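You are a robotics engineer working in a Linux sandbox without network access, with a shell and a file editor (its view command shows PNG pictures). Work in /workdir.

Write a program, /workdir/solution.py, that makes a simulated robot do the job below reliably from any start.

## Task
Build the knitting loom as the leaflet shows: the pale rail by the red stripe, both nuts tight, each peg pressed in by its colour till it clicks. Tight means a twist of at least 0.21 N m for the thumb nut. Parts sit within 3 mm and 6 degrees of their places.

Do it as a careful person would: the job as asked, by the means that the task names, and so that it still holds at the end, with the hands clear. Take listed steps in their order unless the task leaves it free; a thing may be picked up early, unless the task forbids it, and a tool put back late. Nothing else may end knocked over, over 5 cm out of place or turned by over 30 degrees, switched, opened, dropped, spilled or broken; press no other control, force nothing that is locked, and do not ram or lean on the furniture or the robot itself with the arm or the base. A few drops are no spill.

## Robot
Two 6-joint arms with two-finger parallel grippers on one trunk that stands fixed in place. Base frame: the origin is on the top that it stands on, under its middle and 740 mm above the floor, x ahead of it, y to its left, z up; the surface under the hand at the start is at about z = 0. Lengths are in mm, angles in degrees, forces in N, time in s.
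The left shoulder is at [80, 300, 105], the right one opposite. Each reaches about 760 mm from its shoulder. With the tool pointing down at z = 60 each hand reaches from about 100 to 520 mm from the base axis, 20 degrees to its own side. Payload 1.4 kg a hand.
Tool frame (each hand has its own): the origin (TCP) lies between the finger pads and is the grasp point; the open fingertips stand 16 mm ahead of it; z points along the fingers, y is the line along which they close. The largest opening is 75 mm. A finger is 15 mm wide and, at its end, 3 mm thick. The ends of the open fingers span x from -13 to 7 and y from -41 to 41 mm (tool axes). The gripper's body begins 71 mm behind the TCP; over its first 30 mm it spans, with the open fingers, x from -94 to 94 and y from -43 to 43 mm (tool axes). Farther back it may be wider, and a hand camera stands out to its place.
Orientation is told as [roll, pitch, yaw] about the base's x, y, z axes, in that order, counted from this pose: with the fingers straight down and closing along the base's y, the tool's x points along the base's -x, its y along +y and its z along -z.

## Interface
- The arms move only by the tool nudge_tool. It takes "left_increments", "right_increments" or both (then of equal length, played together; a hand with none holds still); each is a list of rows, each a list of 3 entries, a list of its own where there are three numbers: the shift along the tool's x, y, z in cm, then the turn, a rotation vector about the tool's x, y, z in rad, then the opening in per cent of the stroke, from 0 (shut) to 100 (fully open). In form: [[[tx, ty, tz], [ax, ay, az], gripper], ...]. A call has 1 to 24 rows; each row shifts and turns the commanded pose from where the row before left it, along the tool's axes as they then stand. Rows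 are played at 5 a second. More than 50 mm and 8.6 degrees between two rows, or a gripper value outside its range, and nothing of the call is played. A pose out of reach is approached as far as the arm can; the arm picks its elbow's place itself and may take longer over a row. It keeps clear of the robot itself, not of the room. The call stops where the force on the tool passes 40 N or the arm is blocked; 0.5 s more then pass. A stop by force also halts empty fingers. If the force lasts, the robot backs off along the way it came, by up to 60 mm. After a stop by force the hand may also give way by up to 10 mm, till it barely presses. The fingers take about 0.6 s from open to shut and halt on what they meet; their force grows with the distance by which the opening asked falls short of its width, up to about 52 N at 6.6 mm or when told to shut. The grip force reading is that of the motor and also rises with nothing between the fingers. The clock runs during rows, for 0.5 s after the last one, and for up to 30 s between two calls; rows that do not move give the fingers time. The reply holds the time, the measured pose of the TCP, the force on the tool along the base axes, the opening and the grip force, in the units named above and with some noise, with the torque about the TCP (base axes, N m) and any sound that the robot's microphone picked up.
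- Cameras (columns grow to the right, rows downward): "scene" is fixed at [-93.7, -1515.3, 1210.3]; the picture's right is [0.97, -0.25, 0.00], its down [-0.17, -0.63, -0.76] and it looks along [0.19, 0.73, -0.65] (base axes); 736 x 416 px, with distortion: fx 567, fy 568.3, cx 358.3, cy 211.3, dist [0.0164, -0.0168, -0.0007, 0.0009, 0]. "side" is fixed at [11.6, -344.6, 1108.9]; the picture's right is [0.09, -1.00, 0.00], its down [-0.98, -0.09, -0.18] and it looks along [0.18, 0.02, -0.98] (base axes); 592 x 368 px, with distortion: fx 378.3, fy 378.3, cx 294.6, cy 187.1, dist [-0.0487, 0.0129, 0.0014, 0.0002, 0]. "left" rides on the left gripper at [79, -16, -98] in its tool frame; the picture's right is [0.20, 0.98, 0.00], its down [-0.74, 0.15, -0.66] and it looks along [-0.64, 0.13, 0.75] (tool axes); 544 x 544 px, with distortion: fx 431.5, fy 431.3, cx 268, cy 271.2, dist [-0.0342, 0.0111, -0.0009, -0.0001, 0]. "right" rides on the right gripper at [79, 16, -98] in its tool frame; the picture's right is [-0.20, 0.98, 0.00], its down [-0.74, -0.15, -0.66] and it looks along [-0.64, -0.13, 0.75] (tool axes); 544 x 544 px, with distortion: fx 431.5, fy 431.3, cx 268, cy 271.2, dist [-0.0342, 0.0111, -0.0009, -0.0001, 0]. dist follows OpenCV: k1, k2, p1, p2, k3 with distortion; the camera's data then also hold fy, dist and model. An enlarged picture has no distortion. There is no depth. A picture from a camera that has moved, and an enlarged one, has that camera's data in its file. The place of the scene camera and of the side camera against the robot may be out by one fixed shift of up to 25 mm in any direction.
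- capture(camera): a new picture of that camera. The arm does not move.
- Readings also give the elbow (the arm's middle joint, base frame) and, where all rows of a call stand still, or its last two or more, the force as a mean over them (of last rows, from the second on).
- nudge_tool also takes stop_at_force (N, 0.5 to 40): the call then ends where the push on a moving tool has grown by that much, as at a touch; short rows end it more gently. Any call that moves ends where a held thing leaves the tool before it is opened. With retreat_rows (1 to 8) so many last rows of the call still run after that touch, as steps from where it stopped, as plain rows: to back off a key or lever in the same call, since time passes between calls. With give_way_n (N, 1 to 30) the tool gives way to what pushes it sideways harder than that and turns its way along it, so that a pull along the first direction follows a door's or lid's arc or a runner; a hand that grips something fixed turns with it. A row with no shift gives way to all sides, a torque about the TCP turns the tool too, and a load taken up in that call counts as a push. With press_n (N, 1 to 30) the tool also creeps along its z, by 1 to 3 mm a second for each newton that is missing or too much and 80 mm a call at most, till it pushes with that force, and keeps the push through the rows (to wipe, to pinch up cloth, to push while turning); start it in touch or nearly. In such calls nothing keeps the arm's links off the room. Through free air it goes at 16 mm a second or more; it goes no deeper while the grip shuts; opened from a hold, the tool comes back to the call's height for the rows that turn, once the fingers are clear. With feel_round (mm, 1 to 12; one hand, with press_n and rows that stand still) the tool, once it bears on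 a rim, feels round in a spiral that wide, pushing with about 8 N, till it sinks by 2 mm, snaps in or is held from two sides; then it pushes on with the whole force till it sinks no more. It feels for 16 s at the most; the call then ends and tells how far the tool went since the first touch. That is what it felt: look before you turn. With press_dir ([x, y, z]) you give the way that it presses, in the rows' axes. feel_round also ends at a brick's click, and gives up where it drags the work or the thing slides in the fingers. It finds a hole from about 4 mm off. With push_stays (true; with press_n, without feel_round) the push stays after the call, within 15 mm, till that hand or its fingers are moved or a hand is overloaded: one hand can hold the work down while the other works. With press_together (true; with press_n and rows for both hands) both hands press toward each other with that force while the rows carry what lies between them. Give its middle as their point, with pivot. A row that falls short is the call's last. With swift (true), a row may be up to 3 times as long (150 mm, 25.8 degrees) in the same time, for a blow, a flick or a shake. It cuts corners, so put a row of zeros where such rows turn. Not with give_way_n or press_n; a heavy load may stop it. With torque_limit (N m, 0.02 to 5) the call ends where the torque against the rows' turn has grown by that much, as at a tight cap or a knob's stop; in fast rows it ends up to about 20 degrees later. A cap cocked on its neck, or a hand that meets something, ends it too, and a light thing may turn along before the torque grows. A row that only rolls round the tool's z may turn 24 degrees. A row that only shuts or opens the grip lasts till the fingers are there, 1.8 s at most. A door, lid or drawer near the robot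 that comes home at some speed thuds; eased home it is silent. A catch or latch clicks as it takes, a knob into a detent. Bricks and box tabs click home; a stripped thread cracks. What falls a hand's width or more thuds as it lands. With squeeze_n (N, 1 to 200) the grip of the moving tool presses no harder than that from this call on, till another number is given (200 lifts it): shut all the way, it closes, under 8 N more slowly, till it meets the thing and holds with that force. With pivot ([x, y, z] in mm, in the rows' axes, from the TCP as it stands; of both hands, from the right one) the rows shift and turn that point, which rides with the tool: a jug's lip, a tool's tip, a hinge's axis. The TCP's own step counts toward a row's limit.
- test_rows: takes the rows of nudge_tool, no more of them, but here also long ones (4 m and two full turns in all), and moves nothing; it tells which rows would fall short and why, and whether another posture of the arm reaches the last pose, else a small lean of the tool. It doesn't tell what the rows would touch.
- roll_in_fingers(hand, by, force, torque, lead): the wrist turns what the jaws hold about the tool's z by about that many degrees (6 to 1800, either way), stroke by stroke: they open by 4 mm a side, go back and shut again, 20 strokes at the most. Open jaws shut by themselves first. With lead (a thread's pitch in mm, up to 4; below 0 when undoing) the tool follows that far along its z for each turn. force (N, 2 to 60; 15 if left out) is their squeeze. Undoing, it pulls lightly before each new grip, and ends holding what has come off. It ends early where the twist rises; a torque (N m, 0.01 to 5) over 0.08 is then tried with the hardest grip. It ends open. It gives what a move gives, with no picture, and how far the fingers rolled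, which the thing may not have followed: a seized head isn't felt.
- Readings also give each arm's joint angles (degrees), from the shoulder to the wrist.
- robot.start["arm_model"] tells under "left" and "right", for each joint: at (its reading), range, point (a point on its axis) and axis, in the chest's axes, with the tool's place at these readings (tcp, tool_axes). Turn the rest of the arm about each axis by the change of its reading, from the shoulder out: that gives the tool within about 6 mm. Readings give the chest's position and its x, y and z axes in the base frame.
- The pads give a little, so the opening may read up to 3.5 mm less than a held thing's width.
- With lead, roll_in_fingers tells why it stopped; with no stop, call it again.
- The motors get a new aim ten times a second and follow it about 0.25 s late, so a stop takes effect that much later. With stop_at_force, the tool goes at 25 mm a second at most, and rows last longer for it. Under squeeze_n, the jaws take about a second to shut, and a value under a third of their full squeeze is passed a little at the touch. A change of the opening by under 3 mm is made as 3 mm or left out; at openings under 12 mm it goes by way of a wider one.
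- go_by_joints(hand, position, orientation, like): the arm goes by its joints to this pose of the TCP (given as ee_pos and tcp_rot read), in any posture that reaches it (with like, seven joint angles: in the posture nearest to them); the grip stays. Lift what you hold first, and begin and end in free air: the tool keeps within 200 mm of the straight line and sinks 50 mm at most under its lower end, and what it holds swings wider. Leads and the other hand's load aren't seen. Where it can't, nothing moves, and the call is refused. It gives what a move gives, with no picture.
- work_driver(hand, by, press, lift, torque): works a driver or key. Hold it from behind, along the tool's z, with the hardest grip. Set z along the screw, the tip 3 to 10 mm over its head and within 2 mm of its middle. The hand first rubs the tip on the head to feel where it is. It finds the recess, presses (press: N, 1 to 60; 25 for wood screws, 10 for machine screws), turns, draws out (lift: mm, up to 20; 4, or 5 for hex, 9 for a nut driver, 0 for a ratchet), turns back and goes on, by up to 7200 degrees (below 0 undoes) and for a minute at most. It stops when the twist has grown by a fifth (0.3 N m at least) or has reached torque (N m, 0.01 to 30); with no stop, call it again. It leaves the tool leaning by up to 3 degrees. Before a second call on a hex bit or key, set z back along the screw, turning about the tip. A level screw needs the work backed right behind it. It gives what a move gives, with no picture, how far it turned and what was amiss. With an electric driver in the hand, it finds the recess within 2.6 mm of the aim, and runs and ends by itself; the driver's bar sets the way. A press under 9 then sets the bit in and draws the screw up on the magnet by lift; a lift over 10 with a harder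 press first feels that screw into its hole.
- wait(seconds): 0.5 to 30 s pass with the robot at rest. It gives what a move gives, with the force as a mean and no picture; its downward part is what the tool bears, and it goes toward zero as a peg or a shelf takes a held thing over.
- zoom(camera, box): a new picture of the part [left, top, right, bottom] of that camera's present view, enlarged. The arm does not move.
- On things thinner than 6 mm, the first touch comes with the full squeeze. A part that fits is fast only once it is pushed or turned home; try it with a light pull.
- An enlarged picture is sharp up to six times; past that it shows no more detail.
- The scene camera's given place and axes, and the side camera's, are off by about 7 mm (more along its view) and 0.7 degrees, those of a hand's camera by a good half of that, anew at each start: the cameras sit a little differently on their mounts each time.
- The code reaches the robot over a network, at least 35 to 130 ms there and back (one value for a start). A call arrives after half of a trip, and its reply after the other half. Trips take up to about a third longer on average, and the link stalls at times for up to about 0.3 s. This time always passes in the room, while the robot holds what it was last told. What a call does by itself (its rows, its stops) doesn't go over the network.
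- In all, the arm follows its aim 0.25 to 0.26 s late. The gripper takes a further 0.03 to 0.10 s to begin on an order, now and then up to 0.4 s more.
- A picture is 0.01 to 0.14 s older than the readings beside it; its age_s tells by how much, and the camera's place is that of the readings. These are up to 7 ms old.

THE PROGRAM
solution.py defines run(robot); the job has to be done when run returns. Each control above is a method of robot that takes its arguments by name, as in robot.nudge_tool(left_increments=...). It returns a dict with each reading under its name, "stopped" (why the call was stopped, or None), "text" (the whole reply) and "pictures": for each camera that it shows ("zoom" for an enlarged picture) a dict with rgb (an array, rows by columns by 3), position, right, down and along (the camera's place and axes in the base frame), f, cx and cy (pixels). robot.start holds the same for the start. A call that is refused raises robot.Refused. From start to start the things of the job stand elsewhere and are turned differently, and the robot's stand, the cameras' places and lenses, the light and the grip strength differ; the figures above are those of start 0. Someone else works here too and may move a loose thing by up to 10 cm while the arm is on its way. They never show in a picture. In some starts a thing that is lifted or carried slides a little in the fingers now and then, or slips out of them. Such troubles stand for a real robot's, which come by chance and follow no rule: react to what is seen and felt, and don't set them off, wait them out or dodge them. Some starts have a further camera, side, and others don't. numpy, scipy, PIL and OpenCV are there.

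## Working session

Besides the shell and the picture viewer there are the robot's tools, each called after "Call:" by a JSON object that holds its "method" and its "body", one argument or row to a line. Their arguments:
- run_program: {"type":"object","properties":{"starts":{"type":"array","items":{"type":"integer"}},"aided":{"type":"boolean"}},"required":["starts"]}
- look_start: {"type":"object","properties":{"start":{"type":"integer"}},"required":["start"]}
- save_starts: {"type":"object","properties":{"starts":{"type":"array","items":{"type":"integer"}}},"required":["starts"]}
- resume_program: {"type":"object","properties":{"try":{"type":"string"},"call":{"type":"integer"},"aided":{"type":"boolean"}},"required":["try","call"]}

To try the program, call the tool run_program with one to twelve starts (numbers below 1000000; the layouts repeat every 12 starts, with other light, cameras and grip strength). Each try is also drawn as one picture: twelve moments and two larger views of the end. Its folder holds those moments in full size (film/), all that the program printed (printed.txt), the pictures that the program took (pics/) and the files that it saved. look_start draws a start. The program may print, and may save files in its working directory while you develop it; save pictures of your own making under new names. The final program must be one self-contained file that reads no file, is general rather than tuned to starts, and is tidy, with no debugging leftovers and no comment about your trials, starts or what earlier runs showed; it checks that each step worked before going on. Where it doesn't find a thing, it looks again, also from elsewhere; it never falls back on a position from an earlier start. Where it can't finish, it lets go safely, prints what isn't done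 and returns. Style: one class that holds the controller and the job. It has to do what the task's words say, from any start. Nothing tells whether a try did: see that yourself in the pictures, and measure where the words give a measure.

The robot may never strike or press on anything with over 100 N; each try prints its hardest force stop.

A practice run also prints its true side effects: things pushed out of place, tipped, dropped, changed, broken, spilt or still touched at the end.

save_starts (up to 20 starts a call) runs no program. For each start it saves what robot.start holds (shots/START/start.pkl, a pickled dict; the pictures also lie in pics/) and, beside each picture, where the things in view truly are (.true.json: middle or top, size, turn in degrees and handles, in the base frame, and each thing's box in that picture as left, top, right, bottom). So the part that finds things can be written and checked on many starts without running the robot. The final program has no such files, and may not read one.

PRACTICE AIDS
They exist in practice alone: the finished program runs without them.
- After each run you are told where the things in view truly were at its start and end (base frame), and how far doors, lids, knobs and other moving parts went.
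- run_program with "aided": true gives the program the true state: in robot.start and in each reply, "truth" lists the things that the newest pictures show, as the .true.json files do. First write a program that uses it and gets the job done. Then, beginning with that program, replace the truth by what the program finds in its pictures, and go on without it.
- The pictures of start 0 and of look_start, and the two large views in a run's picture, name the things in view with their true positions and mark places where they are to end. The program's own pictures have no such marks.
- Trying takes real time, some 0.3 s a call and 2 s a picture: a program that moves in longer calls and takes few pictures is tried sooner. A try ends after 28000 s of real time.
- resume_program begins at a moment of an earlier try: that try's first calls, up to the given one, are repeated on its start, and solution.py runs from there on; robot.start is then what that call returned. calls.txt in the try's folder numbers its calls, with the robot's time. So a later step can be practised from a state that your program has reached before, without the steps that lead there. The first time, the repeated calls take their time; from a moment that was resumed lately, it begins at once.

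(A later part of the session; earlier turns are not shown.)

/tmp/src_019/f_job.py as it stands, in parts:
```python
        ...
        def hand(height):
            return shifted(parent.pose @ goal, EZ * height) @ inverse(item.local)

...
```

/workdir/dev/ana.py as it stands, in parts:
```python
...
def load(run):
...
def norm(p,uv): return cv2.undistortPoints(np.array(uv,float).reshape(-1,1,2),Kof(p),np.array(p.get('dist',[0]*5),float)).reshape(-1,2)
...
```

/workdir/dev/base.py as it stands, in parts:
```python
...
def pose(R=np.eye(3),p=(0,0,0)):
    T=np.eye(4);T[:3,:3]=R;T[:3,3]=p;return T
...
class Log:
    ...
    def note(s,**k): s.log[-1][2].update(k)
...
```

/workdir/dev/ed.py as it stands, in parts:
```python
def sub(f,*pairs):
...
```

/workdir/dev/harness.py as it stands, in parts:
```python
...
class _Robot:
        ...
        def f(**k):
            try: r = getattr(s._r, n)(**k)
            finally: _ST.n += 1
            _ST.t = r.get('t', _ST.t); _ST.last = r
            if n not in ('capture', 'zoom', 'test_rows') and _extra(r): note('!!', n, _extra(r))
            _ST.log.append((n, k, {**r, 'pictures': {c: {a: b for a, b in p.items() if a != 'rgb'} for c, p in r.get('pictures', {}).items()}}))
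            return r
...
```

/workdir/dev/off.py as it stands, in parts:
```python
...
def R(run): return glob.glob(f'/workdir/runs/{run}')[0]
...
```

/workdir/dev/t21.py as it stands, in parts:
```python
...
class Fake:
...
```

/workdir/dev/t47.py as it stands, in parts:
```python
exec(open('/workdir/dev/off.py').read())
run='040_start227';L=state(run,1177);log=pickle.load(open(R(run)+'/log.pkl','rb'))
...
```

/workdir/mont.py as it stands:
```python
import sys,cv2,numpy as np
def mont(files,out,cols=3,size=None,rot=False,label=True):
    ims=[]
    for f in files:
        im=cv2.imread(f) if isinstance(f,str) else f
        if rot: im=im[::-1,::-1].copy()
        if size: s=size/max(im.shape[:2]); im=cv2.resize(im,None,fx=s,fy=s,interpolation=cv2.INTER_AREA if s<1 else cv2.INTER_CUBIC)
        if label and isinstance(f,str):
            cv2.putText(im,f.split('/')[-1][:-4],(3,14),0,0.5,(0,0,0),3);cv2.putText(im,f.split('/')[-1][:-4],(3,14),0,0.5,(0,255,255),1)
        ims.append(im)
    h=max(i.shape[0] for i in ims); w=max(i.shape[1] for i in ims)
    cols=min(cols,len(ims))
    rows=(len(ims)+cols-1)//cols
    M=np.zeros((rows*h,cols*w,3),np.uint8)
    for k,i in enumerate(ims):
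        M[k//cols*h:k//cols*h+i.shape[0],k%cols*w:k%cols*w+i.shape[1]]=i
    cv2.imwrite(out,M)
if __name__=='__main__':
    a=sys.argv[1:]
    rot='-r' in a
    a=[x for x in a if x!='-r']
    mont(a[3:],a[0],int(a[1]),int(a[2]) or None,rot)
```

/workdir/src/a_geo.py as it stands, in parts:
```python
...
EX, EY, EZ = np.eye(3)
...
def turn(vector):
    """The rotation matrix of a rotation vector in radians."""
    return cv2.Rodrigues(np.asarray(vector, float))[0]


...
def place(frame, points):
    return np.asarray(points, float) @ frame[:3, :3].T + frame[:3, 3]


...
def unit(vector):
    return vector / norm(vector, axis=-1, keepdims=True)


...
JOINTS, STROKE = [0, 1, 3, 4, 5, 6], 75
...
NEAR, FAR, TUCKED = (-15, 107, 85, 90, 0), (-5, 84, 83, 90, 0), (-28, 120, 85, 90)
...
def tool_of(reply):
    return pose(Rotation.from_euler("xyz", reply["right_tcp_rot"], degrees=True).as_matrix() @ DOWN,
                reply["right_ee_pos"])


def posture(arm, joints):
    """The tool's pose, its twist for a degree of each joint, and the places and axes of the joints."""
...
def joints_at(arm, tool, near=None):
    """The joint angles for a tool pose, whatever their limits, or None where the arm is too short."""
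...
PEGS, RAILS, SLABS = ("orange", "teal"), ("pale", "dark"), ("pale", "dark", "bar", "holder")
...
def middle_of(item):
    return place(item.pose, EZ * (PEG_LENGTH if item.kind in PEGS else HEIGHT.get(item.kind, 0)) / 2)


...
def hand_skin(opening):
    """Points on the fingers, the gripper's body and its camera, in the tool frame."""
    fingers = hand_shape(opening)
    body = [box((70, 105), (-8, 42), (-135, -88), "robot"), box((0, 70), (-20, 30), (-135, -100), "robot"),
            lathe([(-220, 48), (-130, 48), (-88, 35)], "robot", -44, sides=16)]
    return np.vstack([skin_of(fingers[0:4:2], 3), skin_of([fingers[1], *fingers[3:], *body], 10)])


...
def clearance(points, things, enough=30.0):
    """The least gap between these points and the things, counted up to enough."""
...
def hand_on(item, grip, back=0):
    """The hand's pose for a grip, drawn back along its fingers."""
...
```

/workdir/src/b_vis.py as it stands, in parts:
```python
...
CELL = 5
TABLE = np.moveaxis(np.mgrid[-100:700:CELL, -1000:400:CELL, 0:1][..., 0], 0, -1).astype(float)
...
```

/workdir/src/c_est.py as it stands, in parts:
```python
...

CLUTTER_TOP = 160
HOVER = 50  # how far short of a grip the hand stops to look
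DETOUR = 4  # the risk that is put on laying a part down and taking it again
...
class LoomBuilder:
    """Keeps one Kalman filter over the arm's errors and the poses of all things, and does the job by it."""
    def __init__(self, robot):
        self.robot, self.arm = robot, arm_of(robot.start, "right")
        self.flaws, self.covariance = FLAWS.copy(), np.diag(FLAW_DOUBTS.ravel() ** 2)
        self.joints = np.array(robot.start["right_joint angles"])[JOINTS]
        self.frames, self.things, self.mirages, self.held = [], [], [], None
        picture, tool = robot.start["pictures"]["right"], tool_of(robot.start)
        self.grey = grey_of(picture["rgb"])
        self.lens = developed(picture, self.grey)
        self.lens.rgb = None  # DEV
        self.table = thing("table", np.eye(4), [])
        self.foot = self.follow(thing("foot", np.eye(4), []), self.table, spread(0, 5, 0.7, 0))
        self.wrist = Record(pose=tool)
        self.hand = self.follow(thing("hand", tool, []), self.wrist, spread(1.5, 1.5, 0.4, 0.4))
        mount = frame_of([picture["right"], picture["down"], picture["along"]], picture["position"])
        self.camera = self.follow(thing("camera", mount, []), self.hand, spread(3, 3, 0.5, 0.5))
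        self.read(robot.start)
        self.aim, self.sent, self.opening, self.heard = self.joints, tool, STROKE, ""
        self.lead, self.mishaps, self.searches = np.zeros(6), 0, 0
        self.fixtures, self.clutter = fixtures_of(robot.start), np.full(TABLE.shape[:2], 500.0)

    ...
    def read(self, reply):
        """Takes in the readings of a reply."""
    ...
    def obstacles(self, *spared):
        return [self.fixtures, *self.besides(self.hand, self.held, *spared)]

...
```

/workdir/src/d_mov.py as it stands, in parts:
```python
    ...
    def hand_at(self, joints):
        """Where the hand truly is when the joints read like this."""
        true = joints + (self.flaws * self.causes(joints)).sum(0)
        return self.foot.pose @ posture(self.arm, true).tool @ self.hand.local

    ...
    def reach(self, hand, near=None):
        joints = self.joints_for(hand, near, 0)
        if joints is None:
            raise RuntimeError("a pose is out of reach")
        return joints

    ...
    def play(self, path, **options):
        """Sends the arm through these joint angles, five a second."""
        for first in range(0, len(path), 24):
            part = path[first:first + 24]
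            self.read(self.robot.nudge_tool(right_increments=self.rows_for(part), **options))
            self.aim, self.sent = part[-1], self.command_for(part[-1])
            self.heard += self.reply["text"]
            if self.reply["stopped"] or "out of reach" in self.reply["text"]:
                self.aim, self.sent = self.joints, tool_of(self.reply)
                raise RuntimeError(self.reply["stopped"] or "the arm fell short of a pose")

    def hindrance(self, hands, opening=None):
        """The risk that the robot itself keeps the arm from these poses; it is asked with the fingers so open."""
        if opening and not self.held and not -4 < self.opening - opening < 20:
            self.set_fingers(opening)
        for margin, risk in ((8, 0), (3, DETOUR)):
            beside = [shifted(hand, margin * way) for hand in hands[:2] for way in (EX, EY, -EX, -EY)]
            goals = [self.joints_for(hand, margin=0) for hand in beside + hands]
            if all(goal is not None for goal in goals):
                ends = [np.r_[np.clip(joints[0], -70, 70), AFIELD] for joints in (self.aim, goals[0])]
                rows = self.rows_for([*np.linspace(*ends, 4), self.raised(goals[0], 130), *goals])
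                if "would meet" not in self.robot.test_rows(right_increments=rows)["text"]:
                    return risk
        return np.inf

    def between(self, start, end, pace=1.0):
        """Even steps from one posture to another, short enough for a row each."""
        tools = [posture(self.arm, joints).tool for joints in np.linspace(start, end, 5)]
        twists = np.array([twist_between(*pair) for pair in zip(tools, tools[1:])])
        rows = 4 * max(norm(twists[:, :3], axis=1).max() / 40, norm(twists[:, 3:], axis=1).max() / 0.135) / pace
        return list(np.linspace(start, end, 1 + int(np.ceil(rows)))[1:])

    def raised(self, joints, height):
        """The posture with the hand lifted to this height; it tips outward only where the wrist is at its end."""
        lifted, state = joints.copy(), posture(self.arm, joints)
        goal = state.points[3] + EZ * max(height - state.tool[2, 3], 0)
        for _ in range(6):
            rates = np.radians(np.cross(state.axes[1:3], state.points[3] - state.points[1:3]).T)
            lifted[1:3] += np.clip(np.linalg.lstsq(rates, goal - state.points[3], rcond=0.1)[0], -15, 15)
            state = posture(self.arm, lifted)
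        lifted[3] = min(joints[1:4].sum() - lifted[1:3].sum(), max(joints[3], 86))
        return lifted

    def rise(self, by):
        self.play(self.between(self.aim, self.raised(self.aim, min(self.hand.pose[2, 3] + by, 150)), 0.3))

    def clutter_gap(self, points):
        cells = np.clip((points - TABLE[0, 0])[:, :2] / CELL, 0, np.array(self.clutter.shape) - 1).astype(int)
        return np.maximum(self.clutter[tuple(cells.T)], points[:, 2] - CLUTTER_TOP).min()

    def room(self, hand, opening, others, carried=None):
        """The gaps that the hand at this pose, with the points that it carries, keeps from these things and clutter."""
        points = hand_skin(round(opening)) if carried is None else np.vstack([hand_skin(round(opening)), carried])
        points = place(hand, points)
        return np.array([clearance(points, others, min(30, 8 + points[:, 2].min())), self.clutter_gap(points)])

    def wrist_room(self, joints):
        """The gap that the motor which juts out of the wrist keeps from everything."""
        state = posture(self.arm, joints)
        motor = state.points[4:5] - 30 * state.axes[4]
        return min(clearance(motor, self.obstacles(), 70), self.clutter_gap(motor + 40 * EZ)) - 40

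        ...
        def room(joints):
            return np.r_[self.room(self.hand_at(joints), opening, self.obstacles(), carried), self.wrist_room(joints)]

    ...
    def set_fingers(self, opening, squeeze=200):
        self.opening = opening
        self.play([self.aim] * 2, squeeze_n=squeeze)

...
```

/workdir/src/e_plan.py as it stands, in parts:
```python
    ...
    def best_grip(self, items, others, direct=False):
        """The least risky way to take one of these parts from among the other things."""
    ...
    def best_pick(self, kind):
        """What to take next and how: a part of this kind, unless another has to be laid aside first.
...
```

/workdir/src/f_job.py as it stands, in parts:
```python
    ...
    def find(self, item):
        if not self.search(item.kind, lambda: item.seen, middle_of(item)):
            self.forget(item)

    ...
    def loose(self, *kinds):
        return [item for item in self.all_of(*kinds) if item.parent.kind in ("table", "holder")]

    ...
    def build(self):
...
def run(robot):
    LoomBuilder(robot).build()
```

View /workdir/v/a.png

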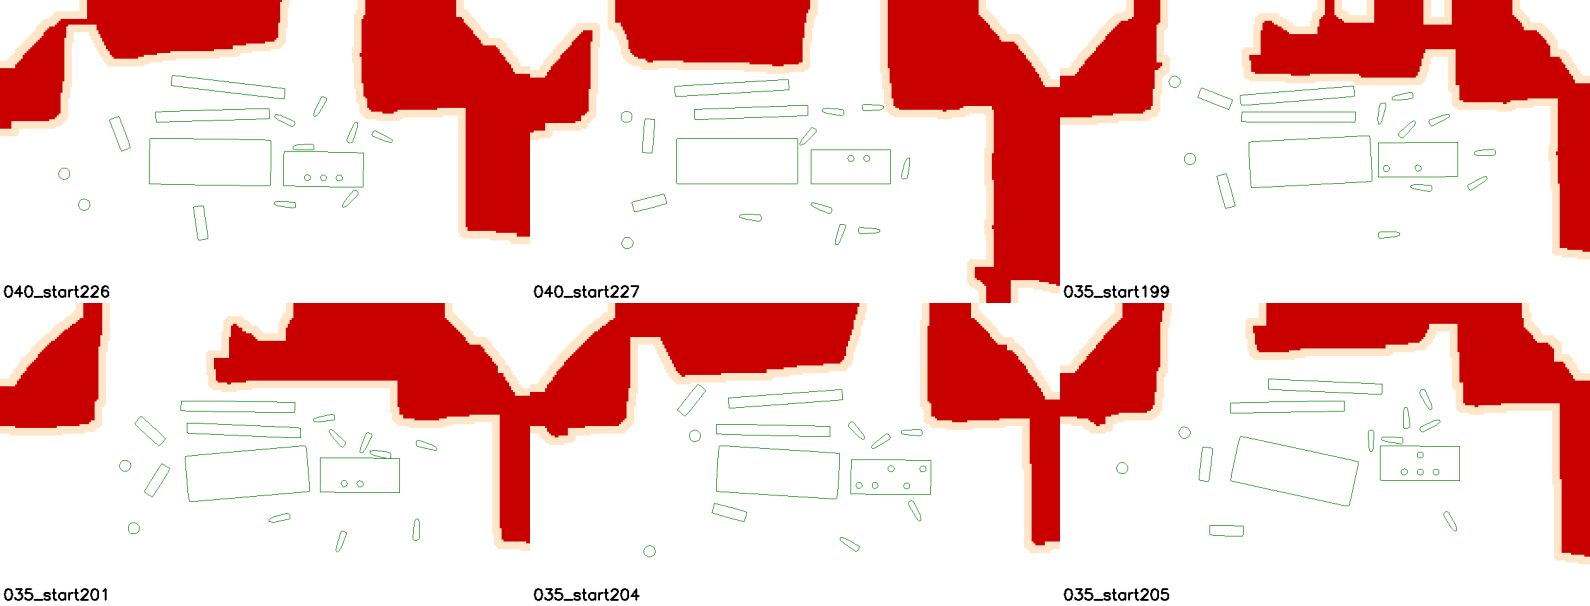

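```bash
cd /workdir && cat dev/ed.py; head -c 1500 runs/039_start226/printed.txt; cp -r src /tmp/src39; python3 - <<'E'
import sys; sys.path.insert(0,'/workdir/dev'); from ed import sub
sub('c_est','CLUTTER_TOP = 160\n','CLUTTER_TOP, FLARE = 160, 0.1  # how high other things are taken to be, and how they may widen upward\nBERTH = np.full(3, 18)  # the gaps that a travelling hand keeps from things and clutter, and its wrist from both\n',
 'self.lead, self.mishaps, self.searches = np.zeros(6), 0, 0','self.lead, self.mishaps, self.searches, self.knocks = np.zeros(6), 0, 0, 0')
sub('d_mov',
'''                self.aim, self.sent = self.joints, tool_of(self.reply)
''','''                self.aim, self.sent = self.joints, tool_of(self.reply)
                self.knocks += "force" in (self.reply["stopped"] or "")
''',
'''            self.set_fingers(opening)
        for margin''','''            self.open_fingers(opening)
        for margin''',
('    def raised(self','        for _ in range(6):'),
'''    def raised(self, joints, height, inward=0):
        """The posture with the hand lifted to this height and drawn in; it tips only where the wrist is at its end."""
        lifted, state = joints.copy(), posture(self.arm, joints)
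        outward = (state.points[3] - state.points[0]) * (1, 1, 0)
        goal = state.points[3] + EZ * max(height - state.tool[2, 3], 0)
        goal -= unit(outward) * np.clip(norm(outward) - 220, 0, inward)
''',
('    def clutter_gap(self','    def room(self'),
'''    def clutter_gap(self, points):
        cells = np.clip(np.rint((points - TABLE[0, 0])[:, :2] / CELL), 0, np.array(self.clutter.shape) - 1).astype(int)
        return np.maximum(self.clutter[tuple(cells.T)] - FLARE * points[:, 2], points[:, 2] - CLUTTER_TOP).min()

''')
E
sed -n '/def raised/,/def wrist_room/p' src/d_mov.py
```

```text
def sub(f,*pairs):
    p=f'/workdir/src/{f}.py' if '/' not in f else f;s=open(p).read()
    for a,b in zip(pairs[::2],pairs[1::2]):
        if isinstance(a,tuple):
            i=s.index(a[0]);j=s.index(a[1],i+1) if a[1] else len(s);s=s[:i]+b+s[j:]
        else:
            assert s.count(a)==1,(f,a,s.count(a));s=s.replace(a,b)
    open(p,'w').write(s)
The left thumb nut is tight at 0.33 N m.
The right thumb nut is tight at 0.40 N m.
Setback: a orange part has moved
Setback: stopped in row 5 (right hand): the force on the tool passed its limit at 59 N (the readings are from after the stop); the commanded pose is now the measured one
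Setback: stopped in row 3 (right hand): the held thing left the tool; the commanded pose is now the measured one
Setback: stopped in row 11 (right hand): the force on the tool passed its limit at 52 N (the readings are from after the stop); the commanded pose is now the measured one
Setback: stopped in row 3 (right hand): the held thing left the tool; the commanded pose is now the measured one
Setback: stopped in row 22 (right hand): the force on the tool passed its limit at 47 N (the readings are from after the stop); the commanded pose is now the measured one
Setback: stopped in row 4 (right hand): the force on the tool passed its limit at 49 N (the readings are from after the stop); the commanded pose is now the measured one
Setback: stopped in row 2 (right hand): the held thing left the tool; the commanded pose is now the measured one
Setback: a teal part has moved
Setback: stopped in row 15 (right hand): the force on the tool passed its limit at 52 N (the readings are from after the stop); the commanded pose is now the measured one
Setback: stopped in row 5 (right hand): the force on the tool passed its limit at 55 N (the readings are from after the stop); the commanded pose is now the meas    def raised(self, joints, height, inward=0):
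        """The posture with the hand lifted to this height and drawn in; it tips only where the wrist is at its end."""
        lifted, state = joints.copy(), posture(self.arm, joints)
        outward = (state.points[3] - state.points[0]) * (1, 1, 0)
        goal = state.points[3] + EZ * max(height - state.tool[2, 3], 0)
        goal -= unit(outward) * np.clip(norm(outward) - 220, 0, inward)
        for _ in range(6):
            rates = np.radians(np.cross(state.axes[1:3], state.points[3] - state.points[1:3]).T)
            lifted[1:3] += np.clip(np.linalg.lstsq(rates, goal - state.points[3], rcond=0.1)[0], -15, 15)
            state = posture(self.arm, lifted)
        lifted[3] = min(joints[1:4].sum() - lifted[1:3].sum(), max(joints[3], 86))
        return lifted

    def rise(self, by):
        self.play(self.between(self.aim, self.raised(self.aim, min(self.hand.pose[2, 3] + by, 150)), 0.3))

    def clutter_gap(self, points):
        cells = np.clip(np.rint((points - TABLE[0, 0])[:, :2] / CELL), 0, np.array(self.clutter.shape) - 1).astype(int)
        return np.maximum(self.clutter[tuple(cells.T)] - FLARE * points[:, 2], points[:, 2] - CLUTTER_TOP).min()

    def room(self, hand, opening, others, carried=None):
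        """The gaps that the hand at this pose, with the points that it carries, keeps from these things and clutter."""
        points = hand_skin(round(opening)) if carried is None else np.vstack([hand_skin(round(opening)), carried])
        points = place(hand, points)
        return np.array([clearance(points, others, min(30, 8 + points[:, 2].min())), self.clutter_gap(points)])

    def wrist_room(self, joints):
```

```bash
cd /workdir && cat > /tmp/q.py <<'E'
exec(open('/workdir/dev/off.py').read())
L=state('040_start226',872)
def r(p): return round(norm((p-L.arm.points[0])[:2]))
for j in ((0,*TUCKED,0),(0,*NEAR),(0,*FAR),(26.4,-26.3,151.3,48.4,62.6,100.8),(0,25,68,86.7,90,0)):
    s=posture(L.arm,np.array(j,float));print(j,r(s.points[3]),r(s.tool[:3,3]),s.tool[2,3].round(),s.points[3][2].round())
print(L.arm.limits,L.arm.points[0])
E
python3 /tmp/q.py
```

```text
(0, -28, 120, 85, 90, 0) 143 112 147.0 390.0
(0, -15, 107, 85, 90, 0) 199 167 169.0 411.0
(0, -5, 84, 83, 90, 0) 226 258 232.0 474.0
(26.4, -26.3, 151.3, 48.4, 62.6, 100.8) 138 205 51.0 250.0
(0, 25, 68, 86.7, 90, 0) 379 337 151.0 391.0
[[-148.  -88.    2.  -88.    2. -118.]
 [ 173.  118.  175.   88.  178.  118.]] [  60.  -300.2   64.2]
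```

```bash
cd /workdir && python3 - <<'E'
import sys; sys.path.insert(0,'/workdir/dev'); from ed import sub
sub('d_mov',
'outward = (state.points[3] - state.points[0]) * (1, 1, 0)','outward = (state.tool[:3, 3] - state.points[0]) * (1, 1, 0)',
'norm(outward) - 220','norm(outward) - 260',
('    def travel(self','        pace = 0.6'),
'''    def way_to(self, goal):
        """The two postures between which the hand crosses over to the goal: the lowest and nearest that give room."""
        carried, opening, others = self.carried(), max(self.opening, self.width), self.obstacles()

        def room(joints):
            return np.r_[self.room(self.hand_at(joints), opening, others, carried), self.wrist_room(joints)]

        def squeeze(start, end, needed):
            return (needed - np.min([needed, *map(room, self.between(start, end, 0.5))], axis=0)) @ (1, 0.5, 0.1)

        rising, sinking = (np.minimum(BERTH, room(joints) - 2) for joints in (self.aim, goal))
        best = Record(cost=np.inf)
        for height, inward in sorted(product(range(40, 221, 10 if self.held else 20), (0, 40, 90)), key=sum):
            start, end = self.raised(self.aim, height, inward), self.raised(goal, height, inward)
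            cost = (height + inward) / 100
            for leg in (self.aim, start, rising), (end, goal, sinking), (start, end, BERTH):
                cost += squeeze(*leg) if cost < best.cost else 0
            if cost < best.cost:
                best = Record(cost=cost, start=start, end=end)
                best.how = height, inward  # DEV
        if best.cost - sum(best.how) / 100 > 3: note('way', best.how, best.cost, rising, sinking, self.hand_at(goal)[:3, 3])  # DEV
        return best.start, best.end

    def travel(self, hand):
        """Takes the hand to a pose in free air."""
        goal = self.reach(hand)
        start, end = self.way_to(goal)
''',
'''    def creep(self, hand):''','''    def open_fingers(self, opening):
        """Opens the empty fingers if there is room for that, and rises to get it."""
        for _ in range(6):
            if opening < self.width or self.room(self.hand.pose, opening, self.obstacles()).min() > 8:
                self.set_fingers(opening)
                break
            self.rise(25)

    def creep(self, hand):''')
sub('f_job',
('        roomy = all(','        self.travel(hover)'),
'''        if self.room(hover, STROKE, self.obstacles()).min() < 12 or self.hindrance([hover], STROKE):
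            self.set_fingers(min(self.opening, grip.opening))
''',
'''            self.opening = STROKE
            self.find(lost)''','''            self.open_fingers(STROKE)
            self.find(lost)''',
'f"a {item.kind} part has moved"','f"the {item.kind} part has moved"',
'f"a {item.kind} part doesn\'t show from close by"','f"the {item.kind} part doesn\'t show from close by"',
'beside a {item.kind} part','beside the {item.kind} part',
'missed a {item.kind} part','missed the {item.kind} part',
'''        """Repeats an action until its aim is achieved, and recovers from whatever goes wrong on the way."""
        troubled = False
        for _ in range(tries):
            if achieved() and not troubled:
''','''        """Repeats an action until its aim is achieved, and recovers from setbacks; a third hard knock ends it."""
        troubled, self.knocks = False, 0
        for _ in range(tries):
            if (achieved() and not troubled) or self.knocks > 2:
''')
sub('e_plan',
'''        return grip.cost + strain + 2 * hidden + 0.5 * max(5.5 - gap, 0) ** 2 + max(25 - rooms[0][1], 0) ** 2 / 60
''','''        clutter = min(self.room(hand_on(item, grip, back), grip.opening, [])[1] for back in (0, HOVER))
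        return grip.cost + strain + 2 * hidden + 0.5 * max(5.5 - gap, 0) ** 2 + max(18 - clutter, 0) ** 2 / 40
''')
E
cat > dev/t48.py <<'E'
# best grip + clutter gap for each loose part in the survey states of a run
exec(open('/workdir/dev/off.py').read())
from multiprocessing import Pool
def one(run):
    n=[x for x in sorted(int(f[-7:-3]) for f in glob.glob(R(run)+'/state_*.pk')) if x>30][0];L=state(run,n);out=[]
    for it in L.loose('bar','nut',*PEGS,*RAILS):
        if L.clutter_gap(middle_of(it)[None])>130: continue
        b=L.best_grip([it],L.obstacles());g=b.grip
        if g is None: out.append(f'  {it.kind} {middle_of(it).round()} NONE');continue
        c=min(L.room(hand_on(it,g,k),g.opening,[])[1] for k in(0,50))
        if c<16 or b.risk>9: out.append(f'  {it.kind} {middle_of(it).round()} risk {b.risk:.1f} gap {c:.0f} h{g.heading} l{g.lean} s{g.skew} c{g.cant} {g.spot} {g.direct}')
    return run+' L%d\n'%(int(run[9:])%12)+'\n'.join(out)
if __name__=='__main__':
    runs=sorted(os.path.basename(d) for a in sys.argv[1:] for d in glob.glob(f'/workdir/runs/{a}_*'))
    for x in Pool(2).map(one,runs): print(x)
E
time python3 dev/t48.py 035 040
```

```text
035_start198 L6
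  teal [ 351. -750.    7.] risk 9.5 gap 18 h180 l15 s0 c-12 [ 0.  0. 51.] False
035_start199 L7
  dark [ 447. -227.   11.] risk 13.6 gap -5 h0 l0 s0 c0 [0.  0.  9.5] True
  nut [484.  97.   7.] risk 18.6 gap 2 h80 l42 s0 c0 [ 0.  0. 12.] False
  teal [ 444. -505.    7.] risk 8.1 gap 7 h0 l0 s0 c-12 [ 0.  0. 51.] True
035_start200 L8

035_start201 L9
  dark [ 426. -228.   11.] risk 6.6 gap 4 h180 l0 s0 c0 [-15.    0.    9.5] True
  orange [ 330. -565.    7.] risk 4.4 gap 14 h0 l0 s18 c0 [ 0.  0. 51.] True
  teal [ 323. -727.    7.] risk 9.7 gap 22 h180 l15 s0 c-12 [ 0.  0. 20.] False
  teal [ 301. -605.    7.] risk 23.3 gap 59 h0 l42 s0 c0 [ 0.  0. 20.] False
035_start202 L10
  orange [ 419. -444.    7.] risk 2.4 gap 10 h0 l0 s0 c0 [ 0.  0. 51.] True
  teal [ 338. -610.    7.] risk 7.0 gap 12 h0 l0 s0 c12 [ 0.  0. 51.] True
035_start203 L11
  dark [ 468. -133.   11.] risk 3.8 gap 8 h180 l0 s0 c0 [-15.    0.    9.5] True
035_start204 L0
  dark [ 447. -275.   11.] risk 1.2 gap 13 h0 l0 s0 c0 [0.  0.  9.5] True
  bar [443. -27.   7.] risk 7.6 gap 14 h180 l42 s0 c0 [15.   0.   9.5] False
  teal [ 358. -608.    7.] risk 9.2 gap 19 h180 l0 s-18 c0 [ 0.  0. 20.] False
035_start205 L1

035_start206 L2

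035_start207 L3
  dark [ 472. -134.   11.] risk 14.9 gap -5 h0 l0 s0 c0 [0.  0.  9.5] True
  teal [ 439. -593.    7.] risk 10.1 gap 12 h0 l28 s-18 c0 [ 0.  0. 20.] False
035_start208 L4
  dark [ 455. -231.   11.] risk 1.0 gap 13 h0 l0 s0 c0 [0.  0.  9.5] True
035_start209 L5

040_start226 L10
  orange [ 418. -444.    7.] risk 2.8 gap 9 h0 l0 s0 c0 [ 0.  0. 51.] True
  teal [ 350. -532.    7.] risk 6.8 gap 11 h180 l15 s0 c0 [ 0.  0. 51.] False
  teal [ 337. -610.    7.] risk 6.8 gap 13 h0 l0 s0 c12 [ 0.  0. 51.] True
040_start227 L11
  dark [ 467. -133.   11.] risk 3.8 gap 8 h0 l0 s0 c0 [15.   0.   9.5] True
  teal [ 416. -506.    7.] risk 6.7 gap 14 h180 l28 s0 c0 [ 0.  0. 51.] False
real	0m34.306s
user	0m59.335s
sys	0m0.135s
```

```bash
cd /workdir && cat > dev/t49.py <<'E'
# dry run with clearance audit of every travel
exec(open('/workdir/dev/t21.py').read().split('for s in sys.argv')[0])
from multiprocessing import Pool
OUT=[]
def note(*a):
    if a[0] in('TROUBLE','way'): OUT.append('  '+' '.join(str(np.round(x,1) if not isinstance(x,(str,Exception)) else x) for x in a))
_play=LoomBuilder.play
def play(self,path,**k):
    names=[f.name for f in _tb.extract_stack()]
    if names[-2] in('travel','rise') and len(path):
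        P=[self.aim,*path];P=[a+(b-a)*f for a,b in zip(P,P[1:]) for f in(0,.33,.67)]+[path[-1]]
        g=np.array([self.room(self.hand_at(q),max(self.opening,self.width),self.obstacles(),self.carried()) for q in P])
        ends=np.minimum(g[0],g[-1]);m=g.min(0);self.rows=getattr(self,'rows',0)+len(path)
        if m[0]<10 or m[1]<6 or names[-2]=='rise': OUT.append(f'  {names[-3]}/{names[-2]} min {m.round()} start {g[0].round()} end {g[-1].round()} to {self.hand_at(path[-1])[:3,3].round()} held {self.held and self.held.kind} w {self.width:.0f}')
    _play(self,path,**k)
LoomBuilder.play=play
def one(run):
    OUT.clear();n=[x for x in sorted(int(f[-7:-3]) for f in glob.glob(R(run)+'/state_*.pk')) if x>30][0]
    L=state(run,n);del L.hindrance;L.robot=Fake(L);L.mishaps=0;L.knocks=0;t0=time.time()
    import io,contextlib;b=io.StringIO()
    with contextlib.redirect_stdout(b): L.build()
    return f'{run} L{int(run[9:])%12} calls {L.robot.n} rows {L.rows} {time.time()-t0:.0f}s {b.getvalue().splitlines()[-1]}\n'+'\n'.join(OUT)
if __name__=='__main__':
    runs=sorted(os.path.basename(d) for a in sys.argv[1:] for d in glob.glob(f'/workdir/runs/{a}*'))
    for x in Pool(2).imap(one,runs): print(x,flush=True)
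E
time timeout 570 python3 dev/t49.py 040 035
```

```text
035_start198 L6 calls 737 rows 1183 212s The loom is built.
  grasp/travel min [ 7. 34.] start [ 7. 39.] end [30. 86.] to [ 212. -697.   68.] held None w 75
035_start199 L7 calls 819 rows 1163 273s The loom is built.
  grasp/travel min [11. -5.] start [ 11. 180.] end [30. -5.] to [ 447. -227.   69.] held None w 40
  seat/travel min [12. -5.] start [17. -4.] end [ 12. 127.] to [ 301. -260.  104.] held dark w 25
  stand_peg_up/travel min [ 9. 13.] start [ 24. 101.] end [11. 15.] to [ 380. -336.   59.] held orange w 15
  stand_peg_up/travel min [ 9. 13.] start [27. 91.] end [11. 15.] to [ 380. -336.   58.] held teal w 15
  stand_peg_up/travel min [ 9. 13.] start [24. 45.] end [11. 15.] to [ 380. -336.   59.] held orange w 15
  stand_peg_up/travel min [ 9. 10.] start [27. 12.] end [11. 15.] to [ 379. -335.   61.] held teal w 15
  stand_peg_up/travel min [ 9. 13.] start [ 19. 156.] end [11. 15.] to [ 380. -336.   59.] held orange w 15
035_start200 L8 calls 757 rows 1177 200s The loom is built.

035_start201 L9 calls 682 rows 1078 227s The loom is built.
  grasp/travel min [11.  4.] start [ 11. 190.] end [30.  4.] to [ 426. -243.   69.] held None w 37
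  seat/travel min [12.  5.] start [30.  5.] end [ 12. 137.] to [ 275. -236.  105.] held dark w 25
  stand_peg_up/travel min [ 8. 14.] start [14. 16.] end [11. 25.] to [ 358. -325.   59.] held orange w 15
  put_down/travel min [ 7. 17.] start [ 7. 63.] end [30. 17.] to [ 349. -599.   42.] held teal w 12
  open_fingers/rise min [16.  1.] start [16.  3.] end [30.  1.] to [ 360. -581.   65.] held None w 24
  open_fingers/rise min [30. -2.] start [30.  1.] end [30. -2.] to [ 360. -582.   90.] held None w 24
  open_fingers/rise min [30. -4.] start [30. -2.] end [30. -4.] to [ 360. -582.  114.] held None w 24
  open_fingers/rise min [30. -5.] start [30. -4.] end [30.  1.] to [ 360. -583.  139.] held None w 24
  open_fingers/rise min [30.  1.] start [30.  1.] end [30.  4.] to [ 360. -583.  145.] held None w 24
  grasp/travel min [30.  4.] start [30.  4.] end [30. 16.] to [ 329. -632.   68.] held None w 24
real	9m30.018s
user	0m0.520s
sys	0m0.067s
```

```bash
cd /workdir && pkill -f t49.py; python3 - <<'E'
import sys; sys.path.insert(0,'/workdir/dev'); from ed import sub
sub('d_mov',
('        def squeeze(start','    def travel(self'),
'''        def lacks(start, end):
            for *leg, needed in (start, end, BERTH), (self.aim, start, rising), (end, goal, sinking):
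                yield from (needed - room(joints) for joints in self.between(*leg, 0.5))

        ways, (rising, sinking) = [], (np.minimum(BERTH, room(joints) - 2) for joints in (self.aim, goal))
        for height, inward in product(range(40, 221, 10 if self.held else 20), (0, 40, 90)):
            ends = [self.raised(joints, height, inward) for joints in (self.aim, goal)]
            ways.append(Record(ends=ends, detour=(height + inward) / 100, lacks=lacks(*ends), worst=np.zeros(3)))
        while True:
            way = min(ways, key=lambda way: way.detour + way.worst @ (1, 0.5, 0.1))
            lack = next(way.lacks, None)
            if lack is None:
                if max(way.worst[:2]) > 3: note('way', way.detour, way.worst, rising, sinking, self.hand_at(goal)[:3, 3])  # DEV
                return way.ends
            way.worst = np.maximum(way.worst, lack)

''',
('    def open_fingers(self','    def creep(self'),
'''    def open_fingers(self, opening):
        """Sets the empty fingers. For a wider opening the hand first rises clear; beside clutter it does without."""
        for _ in range(5):
            things, clutter = self.room(self.hand.pose, opening, self.obstacles())
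            if opening < self.width or min(things, clutter) > 10:
                self.set_fingers(opening)
                break
            if clutter > 12:
                self.rise(25)

''')
sub('e_plan',
'''                    rooms = np.min([self.room(hand, self.width + play, others, carried) for play in (0, 14)], axis=0)
                    risk += np.maximum((8, 20) - rooms, 0) @ (1.5, 1)
''','''                    rooms = [self.room(hand, self.width + play, others, carried) for play in (0, 14)]
                    rooms.append(self.room(hands[0], self.width + 14, others))
                    risk += np.maximum((8, 20) - np.min(rooms, axis=0), 0) @ (1.5, 1)
''',
'''            squeeze = np.maximum((9, 20) - gaps, 0) @ (1, 0.1)''','''            squeeze = np.maximum((9, 15) - gaps, 0) @ (1, 0.3)''')
E
(time timeout 3000 python3 dev/t49.py 040 035) > /tmp/t49.txt 2>&1 &
sleep 570; cat /tmp/t49.txt
```

```text
035_start198 L6 calls 737 rows 1183 144s The loom is built.
  grasp/travel min [ 7. 34.] start [ 7. 39.] end [30. 86.] to [ 212. -697.   68.] held None w 75
035_start199 L7 calls 819 rows 1163 211s The loom is built.
  grasp/travel min [11. -5.] start [ 11. 180.] end [30. -5.] to [ 447. -227.   69.] held None w 40
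  seat/travel min [12. -5.] start [17. -4.] end [ 12. 127.] to [ 301. -260.  104.] held dark w 25
  stand_peg_up/travel min [ 9. 13.] start [ 24. 101.] end [11. 15.] to [ 380. -336.   59.] held orange w 15
  stand_peg_up/travel min [ 9. 13.] start [27. 91.] end [11. 15.] to [ 380. -336.   58.] held teal w 15
  stand_peg_up/travel min [ 9. 13.] start [24. 45.] end [11. 15.] to [ 380. -336.   59.] held orange w 15
  stand_peg_up/travel min [ 9. 10.] start [27. 12.] end [11. 15.] to [ 379. -335.   61.] held teal w 15
  stand_peg_up/travel min [ 9. 13.] start [ 19. 156.] end [11. 15.] to [ 380. -336.   59.] held orange w 15
035_start200 L8 calls 758 rows 1188 134s The loom is built.
  stand_peg_up/travel min [ 9. 40.] start [30. 45.] end [11. 65.] to [ 365. -119.   59.] held teal w 15
035_start201 L9 calls 677 rows 1038 141s The loom is built.
  grasp/travel min [11.  4.] start [ 11. 190.] end [30.  4.] to [ 426. -243.   69.] held None w 37
  seat/travel min [12.  5.] start [30.  5.] end [ 12. 137.] to [ 275. -236.  105.] held dark w 25
  stand_peg_up/travel min [ 8. 14.] start [14. 16.] end [11. 25.] to [ 358. -325.   59.] held orange w 15
  put_down/travel min [ 7. 61.] start [ 7. 63.] end [30. 68.] to [ 339. -517.   42.] held teal w 12
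035_start202 L10 calls 766 rows 1010 247s The loom is built.
  stand_peg_up/travel min [ 9. 14.] start [30. 15.] end [11. 86.] to [ 374. -236.   61.] held teal w 15
035_start203 L11 calls 711 rows 1128 184s The loom is built.
  seat/travel min [ 8. 11.] start [30. 11.] end [ 12. 154.] to [ 302. -132.  104.] held dark w 25
  grasp/travel min [ 10. 151.] start [ 10. 153.] end [ 30. 176.] to [164.  85.  69.] held None w 75
  stand_peg_up/travel min [10. 33.] start [ 10. 222.] end [11. 38.] to [ 377. -228.   59.] held teal w 15
  open_fingers/rise min [ 10. 265.] start [ 10. 268.] end [ 14. 265.] to [ 154. -124.   72.] held None w 24
  open_fingers/rise min [ 14. 263.] start [ 14. 265.] end [ 19. 263.] to [ 153. -124.   99.] held None w 30
```

```bash
sleep 575; tail -n +26 /tmp/t49.txt
```

```text
035_start204 L0 calls 668 rows 1012 130s The loom is built.
  way 2.2 [41.1  0.   0. ] [18. 18. 18.] [ 6.3 18.  18. ] [43.8 84.3 71.5]
  grasp/travel min [-24. 127.] start [ 22. 144.] end [  8. 225.] to [44. 84. 72.] held None w 42
  way 2.1 [5.1 0.  0. ] [ 6.3 18.  18. ] [18. 18. 18.] [ 244.3 -384.8  125. ]
  seat/travel min [ 8. 98.] start [  8. 227.] end [ 22. 168.] to [ 244. -385.  125.] held nut w 29
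  stand_peg_up/travel min [ 9. 18.] start [30. 20.] end [11. 45.] to [ 360. -182.   59.] held teal w 15
  stand_peg_up/travel min [ 8. 18.] start [30. 21.] end [11. 70.] to [ 350. -342.   59.] held teal w 15
035_start205 L1 calls 717 rows 979 123s The loom is built.
  way 0.8 [5.7 0.  0. ] [18. 18. 18.] [10.3 18.  18. ] [ 97.8 -64.5  55.4]
035_start206 L2 calls 655 rows 1041 127s The loom is built.

035_start207 L3 calls 695 rows 1087 116s The loom is built.
  grasp/travel min [11. -3.] start [ 11. 210.] end [30. -3.] to [ 472. -134.   69.] held None w 40
  seat/travel min [12. -5.] start [30. -5.] end [ 12. 154.] to [ 298. -246.  104.] held dark w 25
035_start208 L4 calls 730 rows 935 202s The loom is built.
  stand_peg_up/travel min [ 9. 22.] start [ 30. 178.] end [11. 22.] to [ 393. -152.   59.] held teal w 15
  grasp/travel min [ 6. 49.] start [  6. 160.] end [30. 49.] to [ 266. -677.   68.] held None w 75
035_start209 L5 calls 700 rows 1033 97s The loom is built.
  grasp/travel min [ 9. 48.] start [ 9. 89.] end [30. 48.] to [381. -30.  69.] held None w 75
040_start226 L10 calls 765 rows 989 241s The loom is built.
```

```bash
cd /workdir; tail -n 12 /tmp/t49.txt; grep -E "pick nut|TROUBLE|put down|!!" runs/035_start204/notes.txt | grep -v snap | cut -c1-220 | head -20; for r in 030_start156 031_start168 032_start180 033_start192; do echo $r; grep -E "pick nut|TROUBLE" runs/$r/notes.txt | cut -c1-200 | head -8; done
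```

```text
040_start227 L11 calls 713 rows 1139 184s The loom is built.
  seat/travel min [ 8. 11.] start [30. 11.] end [ 12. 154.] to [ 302. -132.  104.] held dark w 25
  grasp/travel min [ 10. 149.] start [ 10. 153.] end [ 30. 178.] to [164.  85.  69.] held None w 75
  stand_peg_up/travel min [10. 37.] start [ 10. 222.] end [11. 45.] to [ 377. -148.   59.] held teal w 15
  open_fingers/rise min [  9. 266.] start [  9. 268.] end [ 13. 266.] to [ 154. -125.   72.] held None w 24
  open_fingers/rise min [ 13. 263.] start [ 13. 266.] end [ 18. 263.] to [ 154. -124.   98.] held None w 30
  grasp/travel min [  9. 252.] start [  9. 263.] end [ 30. 300.] to [147. -89.  68.] held None w 75

real	19m22.140s
user	36m35.175s
sys	0m1.153s
[1 t6] !! nudge_tool ["left joints allow a turn about the tool's z of: [130.0, -130.0]"]
[206 t300] put down [414.92 -83.15  23.95]
[260 t379] pick nut [348.44 -35.35   7.58] 0.04 namespace(spot=array([ 0.,  0., 12.]), width=29.5, opening=43.5, heading=20, lean=0, skew=0, cant=0, direct=True, cost=0.0)
[377 t570] pick nut [43.24 84.05  7.49] 1.19 namespace(spot=array([ 0.,  0., 12.]), width=29.5, opening=43.5, heading=20, lean=0, skew=0, cant=0, direct=True, cost=0.0)
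[901 t1292] put down [ 345.92 -598.62   17.4 ]
[1003 t1410] put down [ 124.66 -623.57   17.49]
030_start156
[101 t141] TROUBLE a dark part has moved
[268 t337] pick nut [348.2  -35.39   7.59] 0.04 namespace(spot=array([ 0.,  0., 12.]), width=29.5, opening=43.5, heading=20, lean=0, skew=0, cant=0, direct=True, cost=0.0)
[286 t361] TROUBLE test drop nut
[297 t369] pick nut [347.05 -36.16   7.5 ] 0.04 namespace(spot=array([ 0.,  0., 12.]), width=29.5, opening=43.5, heading=20, lean=0, skew=0, cant=0, direct=True, cost=0.0)
[314 t389] TROUBLE test drop nut
[325 t396] pick nut [340.65 -42.77   7.5 ] 0.04 namespace(spot=array([ 0.,  0., 12.]), width=29.5, opening=43.5, heading=20, lean=0, skew=0, cant=0, direct=True, cost=0.0)
[342 t416] TROUBLE test drop nut
[353 t424] pick nut [340.91 -43.11   7.5 ] 0.04 namespace(spot=array([ 0.,  0., 12.]), width=29.5, opening=43.5, heading=20, lean=0, skew=0, cant=0, direct=True, cost=0.0)
031_start168
[255 t327] pick nut [348.7  -35.65   7.57] 0.04 namespace(spot=array([ 0.,  0., 12.]), width=29.5, opening=43.5, heading=20, lean=0, skew=0, cant=0, direct=True, cost=0.0)
[372 t505] pick nut [43.42 84.44  7.5 ] 0.84 namespace(spot=array([ 0.,  0., 12.]), width=29.5, opening=43.5, heading=20, lean=0, skew=0, cant=0, direct=True, cost=0.0)
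032_start180
[155 t227] TROUBLE test drop bar
[186 t263] TROUBLE test drop bar
[218 t296] TROUBLE test drop bar
[263 t355] TROUBLE test drop bar
[282 t390] TROUBLE a bar part has moved
[299 t416] TROUBLE a bar part doesn't show from close by
[327 t458] TROUBLE a bar part doesn't show from close by
[397 t539] TROUBLE stopped in row 2 (right hand): the arm was blocked (forearm on something outside); the commanded pose is now the measured one
033_start192
[253 t330] pick nut [348.55 -35.37   7.51] 0.04 namespace(spot=array([ 0.,  0., 12.]), width=29.5, opening=43.5, heading=20, lean=0, skew=0, cant=0, direct=True, cost=0.0)
[371 t516] pick nut [43.3  84.13  7.5 ] 1.13 namespace(spot=array([ 0.,  0., 12.]), width=29.5, opening=43.5, heading=20, lean=0, skew=0, cant=0, direct=True, cost=0.0)
[925 t1250] TROUBLE the held part doesn't show in the fingers
[932 t1260] TROUBLE the peg 4 of the pale rail has slid in the fingers
```

```bash
cd /workdir; cat > /tmp/q.py <<'E'
exec(open('/workdir/dev/off.py').read())
run='035_start204'
n=max(x for x in (int(f[-7:-3]) for f in glob.glob(R(run)+'/state_*.pk')) if x<377);L=state(run,n);print(n)
c=L.best_pick('nut');hover=hand_on(c.item,c.grip,HOVER);print(c.grip,c.risk)
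goal=L.reach(hover);print(L.aim,goal,posture(L.arm,goal).points.round())
def room(j,o=43): return np.r_[L.room(L.hand_at(j),o,L.obstacles(),None),L.wrist_room(j)]
print(room(L.aim),room(goal),room(goal,75))
for h,i in product((100,140,220),(0,90)):
    s,e=L.raised(L.aim,h,i),L.raised(goal,h,i)
    print(h,i,[round(room(j)[0]) for j in L.between(L.aim,s,.5)],[round(room(j)[0]) for j in L.between(s,e,.5)],[round(room(j)[0]) for j in L.between(e,goal,.5)])
log=pickle.load(open(R(run)+'/log.pkl','rb'));last=None
for i,(nm,k,r) in enumerate(log):
    if nm=='nudge_tool' and 375<=i<400:
        T=tool_of(last);q=np.array(last['right_joint angles'])[JOINTS];g=[]
        for t,a,_ in k['right_increments']:
            T=T@pose(turn(a),10*np.array(t));q=joints_at(L.arm,T,q);g.append(round(clearance(place(L.hand_at(q),hand_skin(round(r['right_width']))),[L.fixtures],40)))
        print(i+1,r['right_width'],g,r['t']-last['t'])
    if 'right_ee_pos' in r: last=r
E
python3 /tmp/q.py
```

```text
374
namespace(spot=array([ 0.,  0., 12.]), width=29.5, opening=43.5, heading=20, lean=0, skew=0, cant=0, direct=True, cost=0.0) 1.1928024605961791
[ 48.51   4.56  99.72  70.69  88.53 -54.31] [86.11 29.63 78.2  66.85 87.82 65.7 ] [[  60. -300.   64.]
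 [  61. -280.  105.]
 [  70. -150.  335.]
 [  87.  101.  317.]
 [  90.  147.  247.]
 [  86.  111.  208.]]
[ 22.13 176.62  30.  ] [  8.26 224.63  30.  ] [  8.26 224.63  30.  ]
100 0 [] [22, 22, 21, 21, 25, 30, 30, 30, 30, 30, 30, 30, 30, 21, -1, -22, -34, -34, -35, -15, -6, 9] [9, 8]
100 90 [22, 22] [21, 20, 19, 17, 22, 30, 29, 28, 29, 30, 30, 30, 30, 30, 30, 25, 11, -1, -11, -25, -32, -26] [-34, -30, -23, -7, 8]
140 0 [30] [30, 30, 30, 30, 30, 30, 30, 30, 30, 30, 30, 30, 30, 20, -2, -23, -34, -34, -34, -14, -6, 9] [10, 11, 10, 8]
140 90 [30, 30] [30, 30, 30, 30, 30, 30, 30, 30, 30, 30, 30, 30, 30, 30, 30, 25, 11, -1, -12, -25, -32, -26] [-35, -28, -30, -17, -4, 8]
220 0 [30, 30, 30, 30, 30, 30] [30, 30, 30, 30, 30, 30, 30, 30, 30, 30, 30, 30, 30, 25, 6, -9, -12, -14, -18, -8, 10, 22, 30] [30, 30, 30, 30, 30, 30, 26, 21, 15, 8]
220 90 [30, 30, 30, 30, 30] [30, 30, 30, 30, 30, 30, 30, 30, 30, 30, 30, 30, 30, 30, 24, 8, -8, -21, -26, -33, -33, -33] [-28, -32, -27, -18, -10, -3, 3, 8]
378 74.9 [40, 40] 3.2000000000000455
380 74.9 [40, 40, 40, 40, 40, 40, 40, 40, 40, 40, 36, 0, -14, -19, 11, 34, 36, 36, 34, 31, 25, 17, 10, 8] 7.199999999999932
381 74.9 [7] 0.8000000000000682
384 43.9 [7, 7] 1.8999999999999773
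385 43.9 [8, 8, 8] 1.2999999999999545
386 43.9 [9, 4, 8, 5, 8, 5, 7, 6, 6] 2.5
387 43.9 [10, 6, 10, 6, 9, 7, 9, 7, 8] 2.5
389 43.9 [9, 9] 1.5
390 43.9 [8, 8, 8, 8] 1.3999999999999773
391 43.9 [8, 8] 1.1000000000000227
392 28.6 [9, 9] 1.3000000000000682
393 28.6 [8, 8, 7] 1.2999999999999545
395 28.6 [16, 21, 25, 29, 32, 34, 36, 37, 37, 36, 35, 33, 24, 14, 4, 5, 15, 25, 33, 40, 40, 40, 40, 40] 11.200000000000045
396 28.6 [40, 40, 40, 40, 40, 40, 40, 40, 40, 40, 40, 40, 40, 40, 40, 40, 40, 40, 40, 40, 40, 40, 40, 40] 5.5
397 28.6 [40, 40, 40, 40, 40, 40, 40] 2.0
399 28.6 [40, 40] 1.6999999999999318
400 28.6 [40, 40, 40, 40, 40, 40, 40, 40, 40] 2.5
```

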